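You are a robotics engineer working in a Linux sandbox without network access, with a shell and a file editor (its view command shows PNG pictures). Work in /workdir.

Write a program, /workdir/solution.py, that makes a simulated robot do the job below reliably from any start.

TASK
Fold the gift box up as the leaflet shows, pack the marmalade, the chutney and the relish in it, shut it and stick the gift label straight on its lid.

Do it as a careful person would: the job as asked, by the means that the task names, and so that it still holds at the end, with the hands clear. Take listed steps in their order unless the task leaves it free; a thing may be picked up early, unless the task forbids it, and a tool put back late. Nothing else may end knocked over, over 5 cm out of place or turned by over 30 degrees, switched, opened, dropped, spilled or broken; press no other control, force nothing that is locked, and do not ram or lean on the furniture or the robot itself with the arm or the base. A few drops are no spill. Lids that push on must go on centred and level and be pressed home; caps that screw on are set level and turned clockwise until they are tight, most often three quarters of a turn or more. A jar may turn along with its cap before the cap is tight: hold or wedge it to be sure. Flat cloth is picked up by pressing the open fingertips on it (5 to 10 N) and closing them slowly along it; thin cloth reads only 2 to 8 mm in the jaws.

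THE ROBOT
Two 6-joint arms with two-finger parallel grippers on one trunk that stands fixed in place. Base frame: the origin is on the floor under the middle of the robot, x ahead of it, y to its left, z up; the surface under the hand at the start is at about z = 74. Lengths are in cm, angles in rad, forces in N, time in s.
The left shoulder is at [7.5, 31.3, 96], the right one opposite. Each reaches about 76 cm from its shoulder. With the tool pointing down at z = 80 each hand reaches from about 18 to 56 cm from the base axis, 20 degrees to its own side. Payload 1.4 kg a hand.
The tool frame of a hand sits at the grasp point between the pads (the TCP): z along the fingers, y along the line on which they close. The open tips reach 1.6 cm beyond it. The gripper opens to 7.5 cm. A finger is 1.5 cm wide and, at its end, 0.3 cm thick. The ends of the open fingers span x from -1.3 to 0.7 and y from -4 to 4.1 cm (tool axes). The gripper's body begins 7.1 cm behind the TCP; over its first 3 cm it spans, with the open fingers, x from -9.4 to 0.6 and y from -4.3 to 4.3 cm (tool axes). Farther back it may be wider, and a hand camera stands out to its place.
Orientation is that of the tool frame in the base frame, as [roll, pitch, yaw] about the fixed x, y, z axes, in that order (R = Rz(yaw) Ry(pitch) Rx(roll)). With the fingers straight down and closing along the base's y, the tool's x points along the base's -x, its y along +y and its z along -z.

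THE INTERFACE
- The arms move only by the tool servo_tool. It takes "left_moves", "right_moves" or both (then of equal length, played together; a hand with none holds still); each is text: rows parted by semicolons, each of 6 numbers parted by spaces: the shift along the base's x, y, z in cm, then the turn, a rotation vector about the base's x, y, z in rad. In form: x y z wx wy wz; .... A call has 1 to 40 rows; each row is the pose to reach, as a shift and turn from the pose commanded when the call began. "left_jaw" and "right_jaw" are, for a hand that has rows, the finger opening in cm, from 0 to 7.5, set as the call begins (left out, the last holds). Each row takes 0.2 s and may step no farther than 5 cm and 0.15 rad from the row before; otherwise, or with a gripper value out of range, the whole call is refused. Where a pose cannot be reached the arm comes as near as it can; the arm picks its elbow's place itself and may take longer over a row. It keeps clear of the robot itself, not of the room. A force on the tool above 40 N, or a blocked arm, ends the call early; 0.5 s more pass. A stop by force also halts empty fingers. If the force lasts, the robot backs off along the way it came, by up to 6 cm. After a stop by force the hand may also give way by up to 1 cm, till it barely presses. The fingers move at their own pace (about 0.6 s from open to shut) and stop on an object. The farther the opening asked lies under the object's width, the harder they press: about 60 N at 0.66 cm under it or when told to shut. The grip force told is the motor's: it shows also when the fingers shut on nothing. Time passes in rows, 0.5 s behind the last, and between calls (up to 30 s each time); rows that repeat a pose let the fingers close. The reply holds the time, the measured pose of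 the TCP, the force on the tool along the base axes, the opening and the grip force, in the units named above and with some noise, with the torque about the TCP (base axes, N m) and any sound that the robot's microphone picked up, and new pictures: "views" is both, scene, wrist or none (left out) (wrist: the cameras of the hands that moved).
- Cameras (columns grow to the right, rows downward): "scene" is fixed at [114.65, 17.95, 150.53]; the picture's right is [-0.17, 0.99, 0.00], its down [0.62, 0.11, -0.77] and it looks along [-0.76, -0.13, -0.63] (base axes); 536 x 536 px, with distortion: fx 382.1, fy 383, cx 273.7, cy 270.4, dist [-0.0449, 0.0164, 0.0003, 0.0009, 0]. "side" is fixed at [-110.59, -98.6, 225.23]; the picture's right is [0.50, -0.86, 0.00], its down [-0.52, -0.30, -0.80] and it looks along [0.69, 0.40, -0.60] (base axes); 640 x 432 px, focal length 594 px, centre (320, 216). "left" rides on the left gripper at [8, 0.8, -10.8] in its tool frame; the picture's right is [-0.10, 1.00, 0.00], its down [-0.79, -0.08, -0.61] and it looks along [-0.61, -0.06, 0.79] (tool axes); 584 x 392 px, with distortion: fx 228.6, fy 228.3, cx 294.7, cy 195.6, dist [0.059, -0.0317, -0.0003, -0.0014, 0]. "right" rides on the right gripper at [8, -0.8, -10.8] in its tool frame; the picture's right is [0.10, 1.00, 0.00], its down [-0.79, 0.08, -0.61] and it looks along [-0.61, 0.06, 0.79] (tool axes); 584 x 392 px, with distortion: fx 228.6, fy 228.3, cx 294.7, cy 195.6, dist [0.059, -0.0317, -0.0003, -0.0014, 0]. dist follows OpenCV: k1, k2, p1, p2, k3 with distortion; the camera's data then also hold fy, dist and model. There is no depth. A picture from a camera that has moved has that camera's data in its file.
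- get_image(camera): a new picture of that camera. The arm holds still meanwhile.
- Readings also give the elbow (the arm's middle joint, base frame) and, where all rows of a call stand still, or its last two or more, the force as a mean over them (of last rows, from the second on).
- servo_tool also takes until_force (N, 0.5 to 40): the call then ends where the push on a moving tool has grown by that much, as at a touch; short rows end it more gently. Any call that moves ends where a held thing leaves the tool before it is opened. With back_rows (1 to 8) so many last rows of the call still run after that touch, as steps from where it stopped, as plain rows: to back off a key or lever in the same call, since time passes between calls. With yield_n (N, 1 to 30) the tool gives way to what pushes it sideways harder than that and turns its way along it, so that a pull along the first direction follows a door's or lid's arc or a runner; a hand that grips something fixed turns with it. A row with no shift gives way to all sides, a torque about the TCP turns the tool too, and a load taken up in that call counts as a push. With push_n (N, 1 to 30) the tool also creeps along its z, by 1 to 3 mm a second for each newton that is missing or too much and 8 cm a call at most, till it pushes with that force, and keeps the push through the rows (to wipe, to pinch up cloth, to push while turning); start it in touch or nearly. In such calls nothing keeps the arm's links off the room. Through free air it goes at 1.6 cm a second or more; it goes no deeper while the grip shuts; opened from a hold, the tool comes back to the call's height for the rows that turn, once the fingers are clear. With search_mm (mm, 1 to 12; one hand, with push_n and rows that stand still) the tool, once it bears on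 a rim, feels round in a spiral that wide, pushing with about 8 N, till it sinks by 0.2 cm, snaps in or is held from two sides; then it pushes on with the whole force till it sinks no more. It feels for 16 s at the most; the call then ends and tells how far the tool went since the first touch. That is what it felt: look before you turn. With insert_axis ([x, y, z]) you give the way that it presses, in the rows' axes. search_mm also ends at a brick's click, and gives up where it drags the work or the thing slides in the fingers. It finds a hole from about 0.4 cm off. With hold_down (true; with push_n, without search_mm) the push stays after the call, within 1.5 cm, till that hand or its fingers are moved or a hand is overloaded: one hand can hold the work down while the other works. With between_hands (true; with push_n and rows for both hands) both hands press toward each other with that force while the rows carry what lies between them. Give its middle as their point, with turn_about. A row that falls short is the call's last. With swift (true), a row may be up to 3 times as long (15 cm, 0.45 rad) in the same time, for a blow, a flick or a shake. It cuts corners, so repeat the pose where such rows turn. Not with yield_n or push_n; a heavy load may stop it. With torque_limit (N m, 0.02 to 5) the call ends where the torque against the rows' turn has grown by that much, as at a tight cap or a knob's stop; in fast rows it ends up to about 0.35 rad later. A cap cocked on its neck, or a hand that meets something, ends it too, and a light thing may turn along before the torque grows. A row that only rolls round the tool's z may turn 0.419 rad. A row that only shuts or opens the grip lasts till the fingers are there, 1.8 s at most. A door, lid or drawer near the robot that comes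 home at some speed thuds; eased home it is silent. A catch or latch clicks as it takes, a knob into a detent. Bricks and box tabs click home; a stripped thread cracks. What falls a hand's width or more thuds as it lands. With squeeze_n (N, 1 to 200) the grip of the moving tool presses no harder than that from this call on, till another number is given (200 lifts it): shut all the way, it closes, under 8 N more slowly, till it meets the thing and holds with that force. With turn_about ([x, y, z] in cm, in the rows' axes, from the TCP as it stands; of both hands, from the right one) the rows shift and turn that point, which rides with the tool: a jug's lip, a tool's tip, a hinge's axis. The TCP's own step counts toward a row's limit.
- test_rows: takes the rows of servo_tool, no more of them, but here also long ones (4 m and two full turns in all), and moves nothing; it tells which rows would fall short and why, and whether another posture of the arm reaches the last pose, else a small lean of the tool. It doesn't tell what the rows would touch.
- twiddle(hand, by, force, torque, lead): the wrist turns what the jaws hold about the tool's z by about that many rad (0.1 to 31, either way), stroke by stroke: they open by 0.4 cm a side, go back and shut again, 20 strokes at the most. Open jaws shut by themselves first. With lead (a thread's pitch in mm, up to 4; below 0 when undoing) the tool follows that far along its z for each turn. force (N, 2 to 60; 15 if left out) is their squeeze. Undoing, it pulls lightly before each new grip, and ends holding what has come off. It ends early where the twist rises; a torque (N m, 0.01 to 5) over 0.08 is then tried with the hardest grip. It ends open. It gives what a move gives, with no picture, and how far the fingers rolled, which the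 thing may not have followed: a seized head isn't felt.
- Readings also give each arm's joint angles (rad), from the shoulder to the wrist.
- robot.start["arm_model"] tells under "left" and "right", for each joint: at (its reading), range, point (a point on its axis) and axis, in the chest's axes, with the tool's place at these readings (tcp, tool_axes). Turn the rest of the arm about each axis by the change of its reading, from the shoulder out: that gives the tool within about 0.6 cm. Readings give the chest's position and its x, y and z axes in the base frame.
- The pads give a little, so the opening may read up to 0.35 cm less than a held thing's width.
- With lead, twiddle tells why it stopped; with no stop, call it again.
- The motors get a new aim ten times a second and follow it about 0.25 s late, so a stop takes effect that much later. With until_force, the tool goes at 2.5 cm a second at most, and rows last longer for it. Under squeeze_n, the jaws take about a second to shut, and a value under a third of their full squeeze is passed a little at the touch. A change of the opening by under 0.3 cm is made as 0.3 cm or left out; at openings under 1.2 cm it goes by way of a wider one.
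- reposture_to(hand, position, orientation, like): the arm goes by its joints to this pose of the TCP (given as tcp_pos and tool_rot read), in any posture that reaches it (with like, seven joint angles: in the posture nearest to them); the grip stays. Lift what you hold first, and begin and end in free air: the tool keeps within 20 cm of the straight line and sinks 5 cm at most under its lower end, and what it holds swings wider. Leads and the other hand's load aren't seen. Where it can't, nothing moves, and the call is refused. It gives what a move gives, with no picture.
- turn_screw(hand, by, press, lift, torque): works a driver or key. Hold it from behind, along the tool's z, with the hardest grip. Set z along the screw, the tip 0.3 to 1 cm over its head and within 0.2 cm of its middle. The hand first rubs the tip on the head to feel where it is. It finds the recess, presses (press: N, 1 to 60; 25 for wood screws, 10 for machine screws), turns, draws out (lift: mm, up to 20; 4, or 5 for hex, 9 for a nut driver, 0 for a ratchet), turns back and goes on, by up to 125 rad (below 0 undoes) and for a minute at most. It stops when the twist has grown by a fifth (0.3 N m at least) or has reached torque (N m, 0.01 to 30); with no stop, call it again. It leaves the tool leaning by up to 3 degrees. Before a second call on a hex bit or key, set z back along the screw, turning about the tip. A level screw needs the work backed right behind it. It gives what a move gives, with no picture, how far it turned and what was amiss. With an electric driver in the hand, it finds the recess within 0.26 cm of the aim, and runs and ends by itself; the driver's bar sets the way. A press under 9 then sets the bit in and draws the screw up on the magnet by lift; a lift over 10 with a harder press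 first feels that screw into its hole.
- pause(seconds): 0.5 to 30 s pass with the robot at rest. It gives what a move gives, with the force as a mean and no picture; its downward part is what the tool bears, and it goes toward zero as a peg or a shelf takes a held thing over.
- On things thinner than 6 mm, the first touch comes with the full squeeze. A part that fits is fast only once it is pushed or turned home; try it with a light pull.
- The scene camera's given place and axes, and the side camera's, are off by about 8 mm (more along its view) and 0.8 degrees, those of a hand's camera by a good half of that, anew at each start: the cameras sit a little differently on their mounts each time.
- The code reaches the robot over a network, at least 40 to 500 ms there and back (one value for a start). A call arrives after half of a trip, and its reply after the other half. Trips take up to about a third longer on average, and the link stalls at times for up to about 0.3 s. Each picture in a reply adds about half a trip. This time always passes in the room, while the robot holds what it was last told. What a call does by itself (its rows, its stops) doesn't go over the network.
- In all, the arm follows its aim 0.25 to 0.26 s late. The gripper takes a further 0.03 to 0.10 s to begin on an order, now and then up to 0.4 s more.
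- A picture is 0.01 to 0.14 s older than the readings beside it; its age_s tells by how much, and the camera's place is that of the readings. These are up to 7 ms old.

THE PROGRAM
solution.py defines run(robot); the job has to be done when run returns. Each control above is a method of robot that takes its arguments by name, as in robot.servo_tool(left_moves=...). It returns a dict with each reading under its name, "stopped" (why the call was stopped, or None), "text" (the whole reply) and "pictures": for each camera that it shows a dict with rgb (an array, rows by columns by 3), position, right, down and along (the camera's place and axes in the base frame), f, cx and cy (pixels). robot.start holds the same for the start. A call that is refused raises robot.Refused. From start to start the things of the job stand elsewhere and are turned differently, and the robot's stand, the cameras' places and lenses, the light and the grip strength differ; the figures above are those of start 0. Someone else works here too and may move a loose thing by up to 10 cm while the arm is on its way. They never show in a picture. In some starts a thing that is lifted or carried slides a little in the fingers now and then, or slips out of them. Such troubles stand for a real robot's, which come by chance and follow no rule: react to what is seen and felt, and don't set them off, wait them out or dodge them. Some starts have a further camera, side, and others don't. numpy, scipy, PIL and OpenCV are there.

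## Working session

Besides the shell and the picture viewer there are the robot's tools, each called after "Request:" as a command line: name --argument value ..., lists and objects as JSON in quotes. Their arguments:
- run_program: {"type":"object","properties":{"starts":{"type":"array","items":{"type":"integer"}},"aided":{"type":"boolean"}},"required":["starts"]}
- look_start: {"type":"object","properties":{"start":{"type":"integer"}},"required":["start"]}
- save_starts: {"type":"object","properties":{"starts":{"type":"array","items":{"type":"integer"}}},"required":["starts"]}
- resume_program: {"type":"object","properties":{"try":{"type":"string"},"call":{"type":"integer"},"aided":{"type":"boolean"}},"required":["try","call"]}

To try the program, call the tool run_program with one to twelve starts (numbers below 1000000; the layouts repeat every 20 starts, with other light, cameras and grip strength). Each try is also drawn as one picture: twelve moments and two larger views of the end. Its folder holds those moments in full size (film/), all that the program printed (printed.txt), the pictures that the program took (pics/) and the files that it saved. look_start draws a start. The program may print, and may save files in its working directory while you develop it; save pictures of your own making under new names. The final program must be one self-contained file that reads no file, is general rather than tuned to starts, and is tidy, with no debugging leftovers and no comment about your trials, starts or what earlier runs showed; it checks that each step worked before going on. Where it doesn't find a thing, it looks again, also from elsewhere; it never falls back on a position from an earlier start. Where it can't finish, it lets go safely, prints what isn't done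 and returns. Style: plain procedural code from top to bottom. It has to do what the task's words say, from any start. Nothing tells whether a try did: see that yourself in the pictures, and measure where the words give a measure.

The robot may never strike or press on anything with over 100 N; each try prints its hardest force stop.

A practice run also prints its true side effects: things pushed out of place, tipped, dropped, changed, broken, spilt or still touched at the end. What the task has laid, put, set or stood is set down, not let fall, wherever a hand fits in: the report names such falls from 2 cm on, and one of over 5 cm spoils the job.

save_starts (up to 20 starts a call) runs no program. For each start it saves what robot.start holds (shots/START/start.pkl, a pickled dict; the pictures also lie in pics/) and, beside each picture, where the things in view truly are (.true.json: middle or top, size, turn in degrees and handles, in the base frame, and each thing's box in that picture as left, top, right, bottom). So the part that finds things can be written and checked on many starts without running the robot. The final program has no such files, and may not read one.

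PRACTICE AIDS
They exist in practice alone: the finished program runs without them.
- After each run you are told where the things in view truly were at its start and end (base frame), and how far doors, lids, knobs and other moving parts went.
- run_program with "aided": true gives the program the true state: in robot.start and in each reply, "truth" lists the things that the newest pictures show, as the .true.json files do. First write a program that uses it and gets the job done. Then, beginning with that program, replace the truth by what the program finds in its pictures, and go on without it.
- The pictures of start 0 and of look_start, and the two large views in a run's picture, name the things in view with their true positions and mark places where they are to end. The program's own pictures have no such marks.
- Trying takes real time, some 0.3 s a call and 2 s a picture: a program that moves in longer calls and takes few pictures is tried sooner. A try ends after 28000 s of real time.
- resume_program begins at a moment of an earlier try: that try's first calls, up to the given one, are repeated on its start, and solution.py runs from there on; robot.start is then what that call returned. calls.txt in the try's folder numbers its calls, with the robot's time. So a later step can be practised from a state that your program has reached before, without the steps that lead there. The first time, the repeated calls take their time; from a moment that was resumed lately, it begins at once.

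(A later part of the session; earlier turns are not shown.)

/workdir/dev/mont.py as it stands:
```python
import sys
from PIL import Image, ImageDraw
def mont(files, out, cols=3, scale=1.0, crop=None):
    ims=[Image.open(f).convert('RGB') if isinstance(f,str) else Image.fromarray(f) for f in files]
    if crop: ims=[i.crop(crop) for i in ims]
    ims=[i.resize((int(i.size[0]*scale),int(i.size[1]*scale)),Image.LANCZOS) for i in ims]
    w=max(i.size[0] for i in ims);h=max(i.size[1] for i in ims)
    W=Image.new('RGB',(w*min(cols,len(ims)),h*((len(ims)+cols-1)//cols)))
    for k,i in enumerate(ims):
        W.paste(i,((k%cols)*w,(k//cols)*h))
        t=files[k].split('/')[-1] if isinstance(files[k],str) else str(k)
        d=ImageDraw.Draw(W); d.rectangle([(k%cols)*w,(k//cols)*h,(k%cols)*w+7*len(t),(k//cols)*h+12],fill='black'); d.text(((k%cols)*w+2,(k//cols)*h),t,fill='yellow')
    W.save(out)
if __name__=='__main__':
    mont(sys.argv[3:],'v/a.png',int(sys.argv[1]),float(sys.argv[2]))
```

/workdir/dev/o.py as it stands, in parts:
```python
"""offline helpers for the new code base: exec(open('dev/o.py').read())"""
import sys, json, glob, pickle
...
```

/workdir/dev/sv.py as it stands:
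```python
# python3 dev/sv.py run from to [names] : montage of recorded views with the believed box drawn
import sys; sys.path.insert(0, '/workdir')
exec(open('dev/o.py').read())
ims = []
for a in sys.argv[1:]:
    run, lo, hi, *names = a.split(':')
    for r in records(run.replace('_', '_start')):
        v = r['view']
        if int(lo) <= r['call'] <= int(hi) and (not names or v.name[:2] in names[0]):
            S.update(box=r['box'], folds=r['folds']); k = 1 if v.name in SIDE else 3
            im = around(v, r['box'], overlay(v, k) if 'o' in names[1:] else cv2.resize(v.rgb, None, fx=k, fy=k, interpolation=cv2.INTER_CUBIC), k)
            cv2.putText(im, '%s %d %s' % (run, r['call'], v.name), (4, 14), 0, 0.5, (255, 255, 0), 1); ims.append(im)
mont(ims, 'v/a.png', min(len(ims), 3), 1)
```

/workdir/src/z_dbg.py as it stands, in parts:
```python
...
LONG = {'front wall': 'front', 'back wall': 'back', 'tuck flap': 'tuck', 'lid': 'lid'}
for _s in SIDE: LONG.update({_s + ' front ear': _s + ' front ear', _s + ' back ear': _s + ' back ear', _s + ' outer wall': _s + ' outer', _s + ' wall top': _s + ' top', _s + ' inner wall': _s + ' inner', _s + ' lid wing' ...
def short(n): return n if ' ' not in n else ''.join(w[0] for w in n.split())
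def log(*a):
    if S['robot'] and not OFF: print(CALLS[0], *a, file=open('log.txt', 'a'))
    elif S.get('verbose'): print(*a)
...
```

```bash
cd /workdir && ./lg 111 23 150 | grep -A7 'raise_side r' | grep -v '^--\|hold' | sed -n '1,12p;26,37p;76,82p'; echo ====;  ./lg 111 27 150 | grep -A7 'raise_side l' | head -7; ./lg 111 33 150 | grep -A4 'raise_side r' | head -6; echo ===;  ./lg 111 20 150 | grep -A14 'raise_back'; echo ===; ./lg 111 33 150 | grep -A9 'raise_back' | head -9
```

```text
797 ## 1401s raise_side r 
797 raise its side r 0.76 (-4.9 -21.6 2.6 z+6+3-6 x-4+8-0)
801 glance 0.51 [0.05 0.04] [-0.17 0. ]
807 at [-4.57 -12.15 11.03] lag [0.02 -0.35 -0.15] rot [-0. -0. -1.] F [3. 5. -1.] gap 5.47 0.0
808 42 5 -1 (-0.2 0.1 0) li=96(90) lt=83(90) tilt 0
820 ## > q0.64 42 5 -1 (0.0 0.1 -0) ri=38(11) ro=0(39) TRUE lt=83
820 ## 1447s raise_side r 
820 raise its side r 0.92 (-3.6 -20.1 3.8 z+6+3-6 x-4+8-0)
824 glance 0.53 [-0.1 0.02] [0.02 0.13]
830 at [-4.81 -10.28 10.46] lag [0.26 -0.4 0.1 ] rot [-0. -0. -1.] F [3. 4. -3.] gap 5.47 0.0
831 42 5 -1 (-0.2 -0.0 0) li=97(90) lt=83(90) tilt 0
843 ## > q0.66 42 5 -1 (-0.0 -0.0 0) ri=45(38) ro=0(39) TRUE lt=83
906 ## 1593s raise_side r 
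906 raise its side r 0.79 (-3.8 -19.6 4.1 z+6+2-7 x-4+8-0)
910 glance 0.55 [0.05 0.05] [-0.17 -0.04]
916 at [-4.78 -9.5 10.1 ] lag [0.23 -0.5 0.07] rot [-0. -0. -1.] F [1. 4. -2.] gap 5.47 0.1
917 38 6 0 (-0.3 -0.0 0) li=98(90) lt=82(90) tilt 0
929 ## > q0.63 38 6 -0 (-0.0 0.1 0) ro=0(39)
929 ## 1634s raise_side r 
929 raise its side r 0.69 (-3.8 -19.4 4.3 z+6+2-7 x-4+8-0)
933 glance 0.51 [0.04 0.04] [-0.17 -0.01]
939 at [-4.83 -9.61 9.96] lag [0.28 -0.26 0.13] rot [0. -1. -2.] F [3. 5. -2.] gap 5.47 0.0
940 38 6 0 (-0.2 0.0 0) li=98(90) lt=82(90) tilt 0
952 ## > q0.63 38 6 0 (0.0 0.0 0) ro=0(39)
1120 ## 1966s raise_side r 
1120 raise its side r 0.34 (-3.7 -20.6 4.7 z+7-0-6 x-0+9-0)
1124 glance 0.62 [-0.08 0.02] [-0.21 0.07]
1130 at [-4.81 -9.46 9.91] lag [0.26 -0.12 0.04] rot [0. -0. -1.] F [3. 2. -3.] gap 5.47 0.0
1131 40 7 24 (-0.1 0.0 0) li=100(90) lt=79(90) ri=53(47) tilt 0
1142 ## > q0.62 40 7 24 (-0.0 -0.0 0) ro=0(39)
1142 {'reposture_to': (124, 207), 'servo_tool': (593, 5201), 'left': (102, 115), 'right': (99, 114), 'scene': (141, 182), 'side': (83, 85)}
====
276 ## 518s raise_side l 
276 raise its side l -0.28 (-4.7 21.5 2.4 z+6-2-7 x-4-8-0)
276 hold r 0.62 (-3.5 -4.4 0.3 z-2+2-9 x-8-4+1)
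280 glance 0.59 [0.03 -0.12] [0.15 -0.1 ]
286 at [-4.81 12.18 10.82] lag [0.26 0.23 0.07] rot [1. -0. 1.] F [3. -4. -1.] gap 5.47 0.1
287 39 -3 4 (-0.2 0.0 1) tilt 0
299 ## > q0.67 39 -3 4 (-0.0 -0.0 -0) lo=-0(39)
476 ## 884s raise_side r 
476 raise its side r 0.64 (-4.4 -21.7 2.8 z+7+2-6 x-2+9-0)
476 hold l 0.59 (-0.0 4.4 0.3 z-0-3-9 x+0+9-3)
480 glance 0.28 [0.31 0.95] [2. 0.32]
480 ## 891s TROUBLE the box has been moved
--
===
166 ## 340s raise_back r 
166 raise the tuck r 0.67 (27.5 -4.9 0.5 z-0+3-8 x-0-8-3)
166 hold l 0.58 (3.6 1.0 0.4 z+4-0-8 x-2-9-1)
170 glance 0.62 [-0.26 0.03] [-0.18 -0.39]
175 grip at [24.79 -0.62 7.18] lag [-1.64 0.25 -2. ] rot [-0. 4. 1.] F [-4. -6. 6.] gap 0.26 59.8
175 hold l 0.55 (-2.0 14.4 0.4 z+0-4-8 x-8-4+2)
181 glance 0.51 [0.84 -0.5 ]
185 ## 395s TROUBLE a move ended early: stopped in row 40 (right hand): the held thing left the tool; the commanded pose is now the measured one
194 ## > q0.61 31 -5 -14 (-1.1 0.2 1) back=27(-0) tuck=41(15)
194 no room: the right hand has no room to fold the back
201 ## > q0.68 31 -5 -14 (-0.1 0.0 -0) 
201 no room: the right hand has no room to fold the back
208 ## > q0.67 31 -5 -14 (-0.0 -0.0 0) 
208 no room: the right hand has no room to fold the back
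215 ## > q0.66 31 -5 -14 (0.0 -0.0 0) 
===
212 ## 356s raise_back r 
212 raise the tuck r 0.67 (27.4 -5.0 0.9 z-1+5-7 x-1-8-5)
212 hold l 0.61 (0.1 0.9 0.4 z+2-3-8 x-7-5-0)
216 glance 0.65 [-0.07 -0.01] [-0.4 -0.18]
221 grip at [24.42 -0.15 7.21] lag [-1.26 -0.22 -2.04] rot [-1. 3. 0.] F [-4. -4. 4.] gap 0.2 59.9
221 hold l 0.55 (-2.0 14.4 0.4 z+1-4-8 x-7-5+2)
227 glance 0.47 [-0.04 0.1 ]
231 ## 402s TROUBLE a move ended early: stopped in row 37 (right hand): the held thing left the tool; the commanded pose is now the measured one
240 ## > q0.45 34 -11 -20 (-0.0 -0.1 0) front=108(75) lfe=18(-0) li=23(13) rfe=12(-0) tuck=42(16) TRUE rfe=-1 front=74 li=14 lfe=-1 tilt 22
```

```bash
cd /workdir && for f in runs/1{08,11}_start*/log.txt; do grep -A8 'raise_back' $f | grep 'raise the\|grip at\|TROUBLE' | sed -E 's/ +/ /g; s/.*raise the tuck . [-0-9.]+ \([-0-9. ]+(z[-+0-9]+) (x[-+0-9]+)\).*/\1 \2/; s/.*lag (\[[^]]*\]).*/\1/; s/.*TROUBLE.*/LOST/' | tr '\n' ' '; echo -n "| "; done; echo; cat > /tmp/q.py <<'E'
exec(open('dev/o.py').read())
import re
for f in sorted(glob.glob('runs/1[01][81]_start*/log.txt')):
    if '101_' in f: continue
    d=f[5:-8]; cs=sorted(int(re.search(r'c(\d+)',x.split('/')[-1])[1]) for x in glob.glob('runs/%s/c*.pkl'%d)); o=[]
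    for m in list(re.finditer(r'(\d+) ## \d+s raise_side (.)(.*?)##   > (q[^\n]*)', open(f).read(), re.S))[:3]:
        c=[x for x in cs if x<int(m[1])][-1]; F=pickle.load(open('runs/%s/c%d.pkl'%(d,c),'rb'))[0]['folds']; h='left' if m[2]=='l' else 'right'
        G=pickle.load(open('runs/%s/c%d.pkl'%(d,[x for x in cs if x>int(m[1])][0]),'rb'))[0]['folds']
        o.append('w %.0f %.0f e %.0f %.0f > o %.0f i %.0f e %.0f %.0f'%(F['front'],F['back'],F[h+' front ear'],F[h+' back ear'],G[h+' outer'],G[h+' inner']+G[h+' top'],G[h+' front ear'],G[h+' back ear']))
    if o: print(d.replace('start',''),' | '.join(o))
E
python3 /tmp/q.py
```

```text
z-2+5-7 x-1-8-5 [ 0.16 -0.07 -0.41] | z-1-5-7 x-1+8-5 [ 0.21 0.3 -1.24] | z-0+5-8 x-0-8-5 [-0.24 -0.07 -0.65] LOST z-1+3-8 x-0-8-3 [ 0.14 0.28 -0.39] | z-0+2-9 x-0-9-2 [ 0.4 -0.1 -0.63] | z-0+3-8 x-0-8-3 [-0.05 -0.17 -1.45] | z-0-5-8 x-0+8-5 [ 0.13 0.16 -1.36] | z-1+2-9 x-0-9-2 [ 0.95 -0.16 -0.22] | z-3-3-8 x-1+8-3 [ 0.11 0.16 -0.33] | z-1+3-8 x-0-8-3 [ 0.25 -0.06 -0.62] | z-1+5-7 x-1-8-5 [ 0.05 -0.03 -1.78] | z-0-3-8 x-0+8-3 [ 0.23 0.32 -1.09] | z-0-5-8 x-0+8-5 [ 0.24 0.33 -1.41] | z-0+3-8 x-0-8-3 [-1.64 0.25 -2. ] LOST | z-3-3-8 x-1+8-3 [ 0.3 -0.11 -0.35] | z-3+3-8 x-1-8-3 [ 0.3 -0.3 -0.34] | z-2+2-9 x-0-9-2 [ 0.25 0.13 -0.5 ] | z-0+3-8 x-0-8-3 [ 0.08 0.06 -1.64] | z-2-5-7 x-1+8-5 [ 0.08 0.16 -0.63] | z-0+3-8 x-0-8-3 [-0.01 -0.29 -1.9 ] | z-1-5-7 x-1+8-5 [ 0.07 0.22 -1.64] | z-3+5-7 x-2-8-5 [ 0.41 0.08 -0.5 ] | z-1+5-7 x-1-8-5 [-1.26 -0.22 -2.04] LOST z-1+5-7 x-1-8-5 [ 2.42 0.24 -1.57] | z-1+3-8 x-0-8-3 [ 0.37 -0.33 -0.37] | z-2-5-7 x-1+8-5 [ 0.15 -0.19 -0.48] | 
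108_10 w 59 57 e 88 93 > o 47 i 18 e 88 93
108_12 w 58 46 e 84 80 > o 45 i 17 e 84 80 | w 87 87 e 89 81 > o 43 i 20 e 89 83
108_15 w 59 54 e 83 81 > o 43 i 16 e 83 81 | w 88 91 e 97 88 > o 42 i 15 e 96 88
108_17 w 57 52 e 93 79 > o 45 i 16 e 93 80 | w 88 90 e 90 86 > o 41 i 28 e 90 87
108_19 w 63 50 e 86 81 > o 47 i 7 e 86 80 | w 87 86 e 97 97 > o 46 i 16 e 97 97
108_5 w 59 53 e 93 78 > o 42 i 21 e 92 77 | w 88 87 e 86 81 > o 42 i 22 e 85 83
108_6 w 58 55 e 92 82 > o 47 i 14 e 92 81 | w 88 86 e 88 80 > o 41 i 24 e 86 84
108_7 w 61 46 e 93 81 > o 45 i 17 e 93 81 | w 88 86 e 90 89 > o 43 i 14 e 88 88
108_8 w 59 66 e 89 91 > o 46 i 17 e 88 90 | w 89 90 e 92 79 > o 36 i 30 e 91 83
108_9 w 58 56 e 86 87 > o 41 i 25 e 87 88 | w 87 86 e 93 86 > o 47 i 15 e 92 86
111_21 w 58 55 e 88 82 > o 44 i 17 e 88 83 | w 87 87 e 84 83 > o 44 i 19 e 84 83
111_22 w 60 52 e 86 83 > o 44 i 20 e 87 82
111_23 w 60 55 e 91 84 > o 43 i 18 e 91 84 | w 89 87 e 73 68 > o 0 i 38 e 72 68 | w 88 87 e 72 68 > o 0 i 45 e 73 68
111_24 w 60 52 e 87 87 > o 44 i 19 e 87 88 | w 88 86 e 91 84 > o 38 i 25 e 90 84
111_25 w 60 55 e 94 83 > o 44 i 18 e 94 83 | w 90 89 e 93 82 > o 41 i 22 e 92 85
111_27 w 58 52 e 87 81 > o -0 i 11 e 86 80 | w 59 53 e 87 81 > o 44 i 17 e 87 81 | w 88 91 e 95 86 > o 44 i 23 e 94 88
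111_30 w 61 55 e 91 88 > o 44 i 20 e 89 87 | w 88 86 e 95 90 > o 43 i 17 e 94 91
111_31 w 60 53 e 92 83 > o 45 i 29 e 92 83 | w 88 86 e 89 86 > o 43 i 25 e 90 84
111_33 w 59 50 e 91 83 > o 42 i 21 e 91 83 | w 88 86 e 92 85 > o -0 i 11 e 93 84 | w 88 86 e 93 84 > o 44 i 20 e 91 84
111_34 w 62 53 e 92 80 > o 43 i 21 e 91 80 | w 88 86 e 92 87 > o 45 i 20 e 91 86
111_39 w 60 54 e 85 83 > o 46 i 19 e 85 83 | w 88 90 e 94 83 > o 43 i 17 e 92 85
```

```bash
cd /workdir && ./lg 111 23 130 | grep -A9 'fold_ear r' | grep '##' ; ./lg 111 23 150 | grep -A45 'close_side' | grep '##' | head -8; ./lg 111 27 150 | grep -A7 'pack_jar' | head -8; ./lg 111 34 150 | grep -A8 'pack_jar . rel' | head -8; grep -h ' seat ' runs/111*/log.txt | awk '{$1="";$2="";print}' | sed -E 's/ +/ /g; s/([a-z])[a-z]+/\1/; s/(0\...)[0-9]+ \[[^]]*\]/\1/; s/2.[34][0-9]* ?\]//' | sort | tr '\n' ' '; echo; grep -h ' jar \[' runs/111_start{21,24,25,30,31,33,39}/log.txt | awk '{$1="";$2="";print}' | sed -E 's/ +/ /g; s/(0\...)[0-9]+/\1/' | tr '\n' ';';  python3 dev/sv.py 111_27:460:470:le 111_34:624:630:le 111_21:689:694:ri
```

```text
514 ## 847s fold_ear r rfe
534 ## > q0.63 42 -1 -23 (0.2 -0.1 1) front=58(62) rfe=90(83)
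534 ## 886s fold_ear r rbe
554 ## > q0.64 42 -1 -23 (-0.0 -0.0 0) back=50(65)
660 ## 1159s close_side l 
687 ## > q0.65 41 -7 -7 (0.2 -0.3 -1) lbe=88(84) lfe=87(77) rbe=86(90)
729 ## > q0.55 41 -6 -8 (0.2 0.3 -1) back=67(92) front=75(90) lbe=103(88) li=64(90) lo=49(90) lt=47(90) TRUE lbe=84
729 ## 1288s close_side l 
747 ## > q0.56 41 -6 -9 (0.3 -0.2 -1) lbe=90(103) rbe=81(90)
780 ## > q0.67 42 -4 -10 (0.2 2.2 -1) rbe=68(81) TRUE lfe=90
780 ## 1378s move [42 6 0] c0.8 n0
797 ## > q0.65 42 5 -1 (0.0 -0.8 -1) 
464 ## 886s pack_jar l marmalade
464 move a jar l -9.00 (25.3 19.8 4.2 z+0+0-9 x-9+0+0)
464 move a jar l -9.00 (25.5 19.8 4.2 z+2-0-9 x-9+0-2)
464 move a jar l 0.72 (25.7 19.8 4.2 z+4-0-8 x-8+0-4)
464 move a jar l -1.45 (1.7 -5.0 3.9 z+1-4-8 x-1+8-4)
464 move a jar l 0.71 (25.9 19.8 4.3 z+5-0-8 x-8+0-5)
464 move a jar l -0.57 (2.1 -4.7 3.9 z+5-0-8 x-8+0-5)
464 move a jar l 0.72 (25.9 19.6 4.3 z+5-2-7 x-7+3-6)
628 ## 1174s pack_jar l relish
628 move a jar l 0.85 (0.3 31.7 4.2 z+0+0-9 x-8-3+0)
628 move a jar l -0.53 (1.8 4.9 3.9 z+0+0-9 x+5+8+0)
628 move a jar l 0.76 (0.6 31.8 4.2 z+2+1-9 x-8-3-2)
628 move a jar l -1.28 (1.7 4.7 3.9 z-0-2-9 x+0+9-2)
628 move a jar l 0.72 (0.8 31.9 4.2 z+3+1-8 x-8-3-4)
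628 move a jar l -1.02 (1.7 4.4 3.9 z+1-4-8 x-1+8-4)
628 move a jar l 0.71 (0.9 31.9 4.3 z+4+2-8 x-7-3-5)
 c 0.06 [-0.31 -0.5   c 0.10 [-0.94 -0.12   c 0.11 [-0.96 -0.15   c 0.13 [-1.03 -0.57   c 0.15 [-0.42 -0.39   c 0.18 [-0.56 -0.32   c 0.21 [-0.84 -0.23   c 0.22 [-0.97 0.01   m -0.01 [29.27 20.21 2.7 ]  m -0.02 [25.3 20.4 2.7]  m -0.02 [25.32 20.37 2.7 ]  m -0.02 [25.33 20.36 2.7 ]  m -0.02 [25.33 20.36 2.7 ]  m -0.02 [29.4 20.18 2.7 ]  m -0.02 [29.4 20.19 2.7 ]  m -0.02 [29.41 20.17 2.7 ]  m -0.02 [29.42 20.18 2.7 ]  m 0.16 [29.59 10.41 2.7 ]  m 0.16 [29.61 10.38 2.7 ]  m 0.20 [19.67 25.11 2.7 ]  m 0.22 [19.67 25.11 2.7 ]  m 0.22 [19.69 25.09 2.7 ]  m 0.23 [19.7 25.09 2.7 ]  m 0.25 [19.66 25.1 2.7 ]  m 0.61 [ 2.03 -4.57   m 0.72 [ 2.77 -5.65   m 0.76 [ 1.19 -4.51   m 0.78 [ 1.28 -4.32   m 0.78 [ 1.82 -4.25   m 0.79 [ 1.89 -4.93   m 0.79 [ 2.06 -4.92   m 0.80 [ 1.33 -4.54   r 0.55 [2.05 5.09   r 0.69 [1.74 5.04   r 0.70 [2.05 4.91   r 0.71 [2.02 5.46   r 0.73 [1.95 4.72   r 0.74 [1.56 4.7   r 0.75 [2.17 5.31   r 0.78 [1.4 4.34   r 0.86 [ 0.6 31.81 2.7 ] 
 [0.5 .3 0. ] 0.74110055 [0.1 0.1]; [-0.4 .5 0. ] 0.43366632 [-0.7 0.4]; [-0.2 -0.1 . ] 0.9087441 [-0.4 -0.2]; [-1. -0.5 . ] 0.6954304 [-0.8 -0.8]; [-0.5 .1 0. ] 0.88052064 [-0.4 -0.3]; [-0.8 -0.1 . ] 0.8840679 [-0.7 -0.3]; [-0.6 .2 0. ] 0.7032036 [-0.3 -0.9]; [-0.4 .8 0. ] 0.87417257 [ 0. -0.4]; [-0.6 .3 0. ] 0.88256484 [-0.5 -0.7]; [0.1 . 0. ] 0.7209043 [ 0.1 -0.4]; [-0.1 .4 0. ] 0.89347696 [-0.1 -0. ]; [-0.5 .2 0. ] 0.8895297 [-0.4 0.2]; [-0.8 -0.1 . ] 0.7288642 [-0.4 -0.5]; [-0.5 .8 0. ] 0.88041747 [-0.3 0.2]; [-0.5 . 0. ] 0.8780459 [-0.5 -0.7]; [-3. 0.4 . ] 0.39672425 [-2.7 0.4]; [0. 0.4 . ] 0.48782614 [-0.1 0.4]; [-0.3 .2 0. ] 0.7949858 [-0.4 0.3]; [0. 0.2 . ] 0.89585525 [-0.2 0.7]; [ 0.1 -0.3 . ] 0.60594296 [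 0.4 -0.5]; [-0.4 .7 0. ] 0.87942374 [-0.2 -0.4]; [-0.2 .4 0. ] 0.88695955 [-0.2 -0.3];
```

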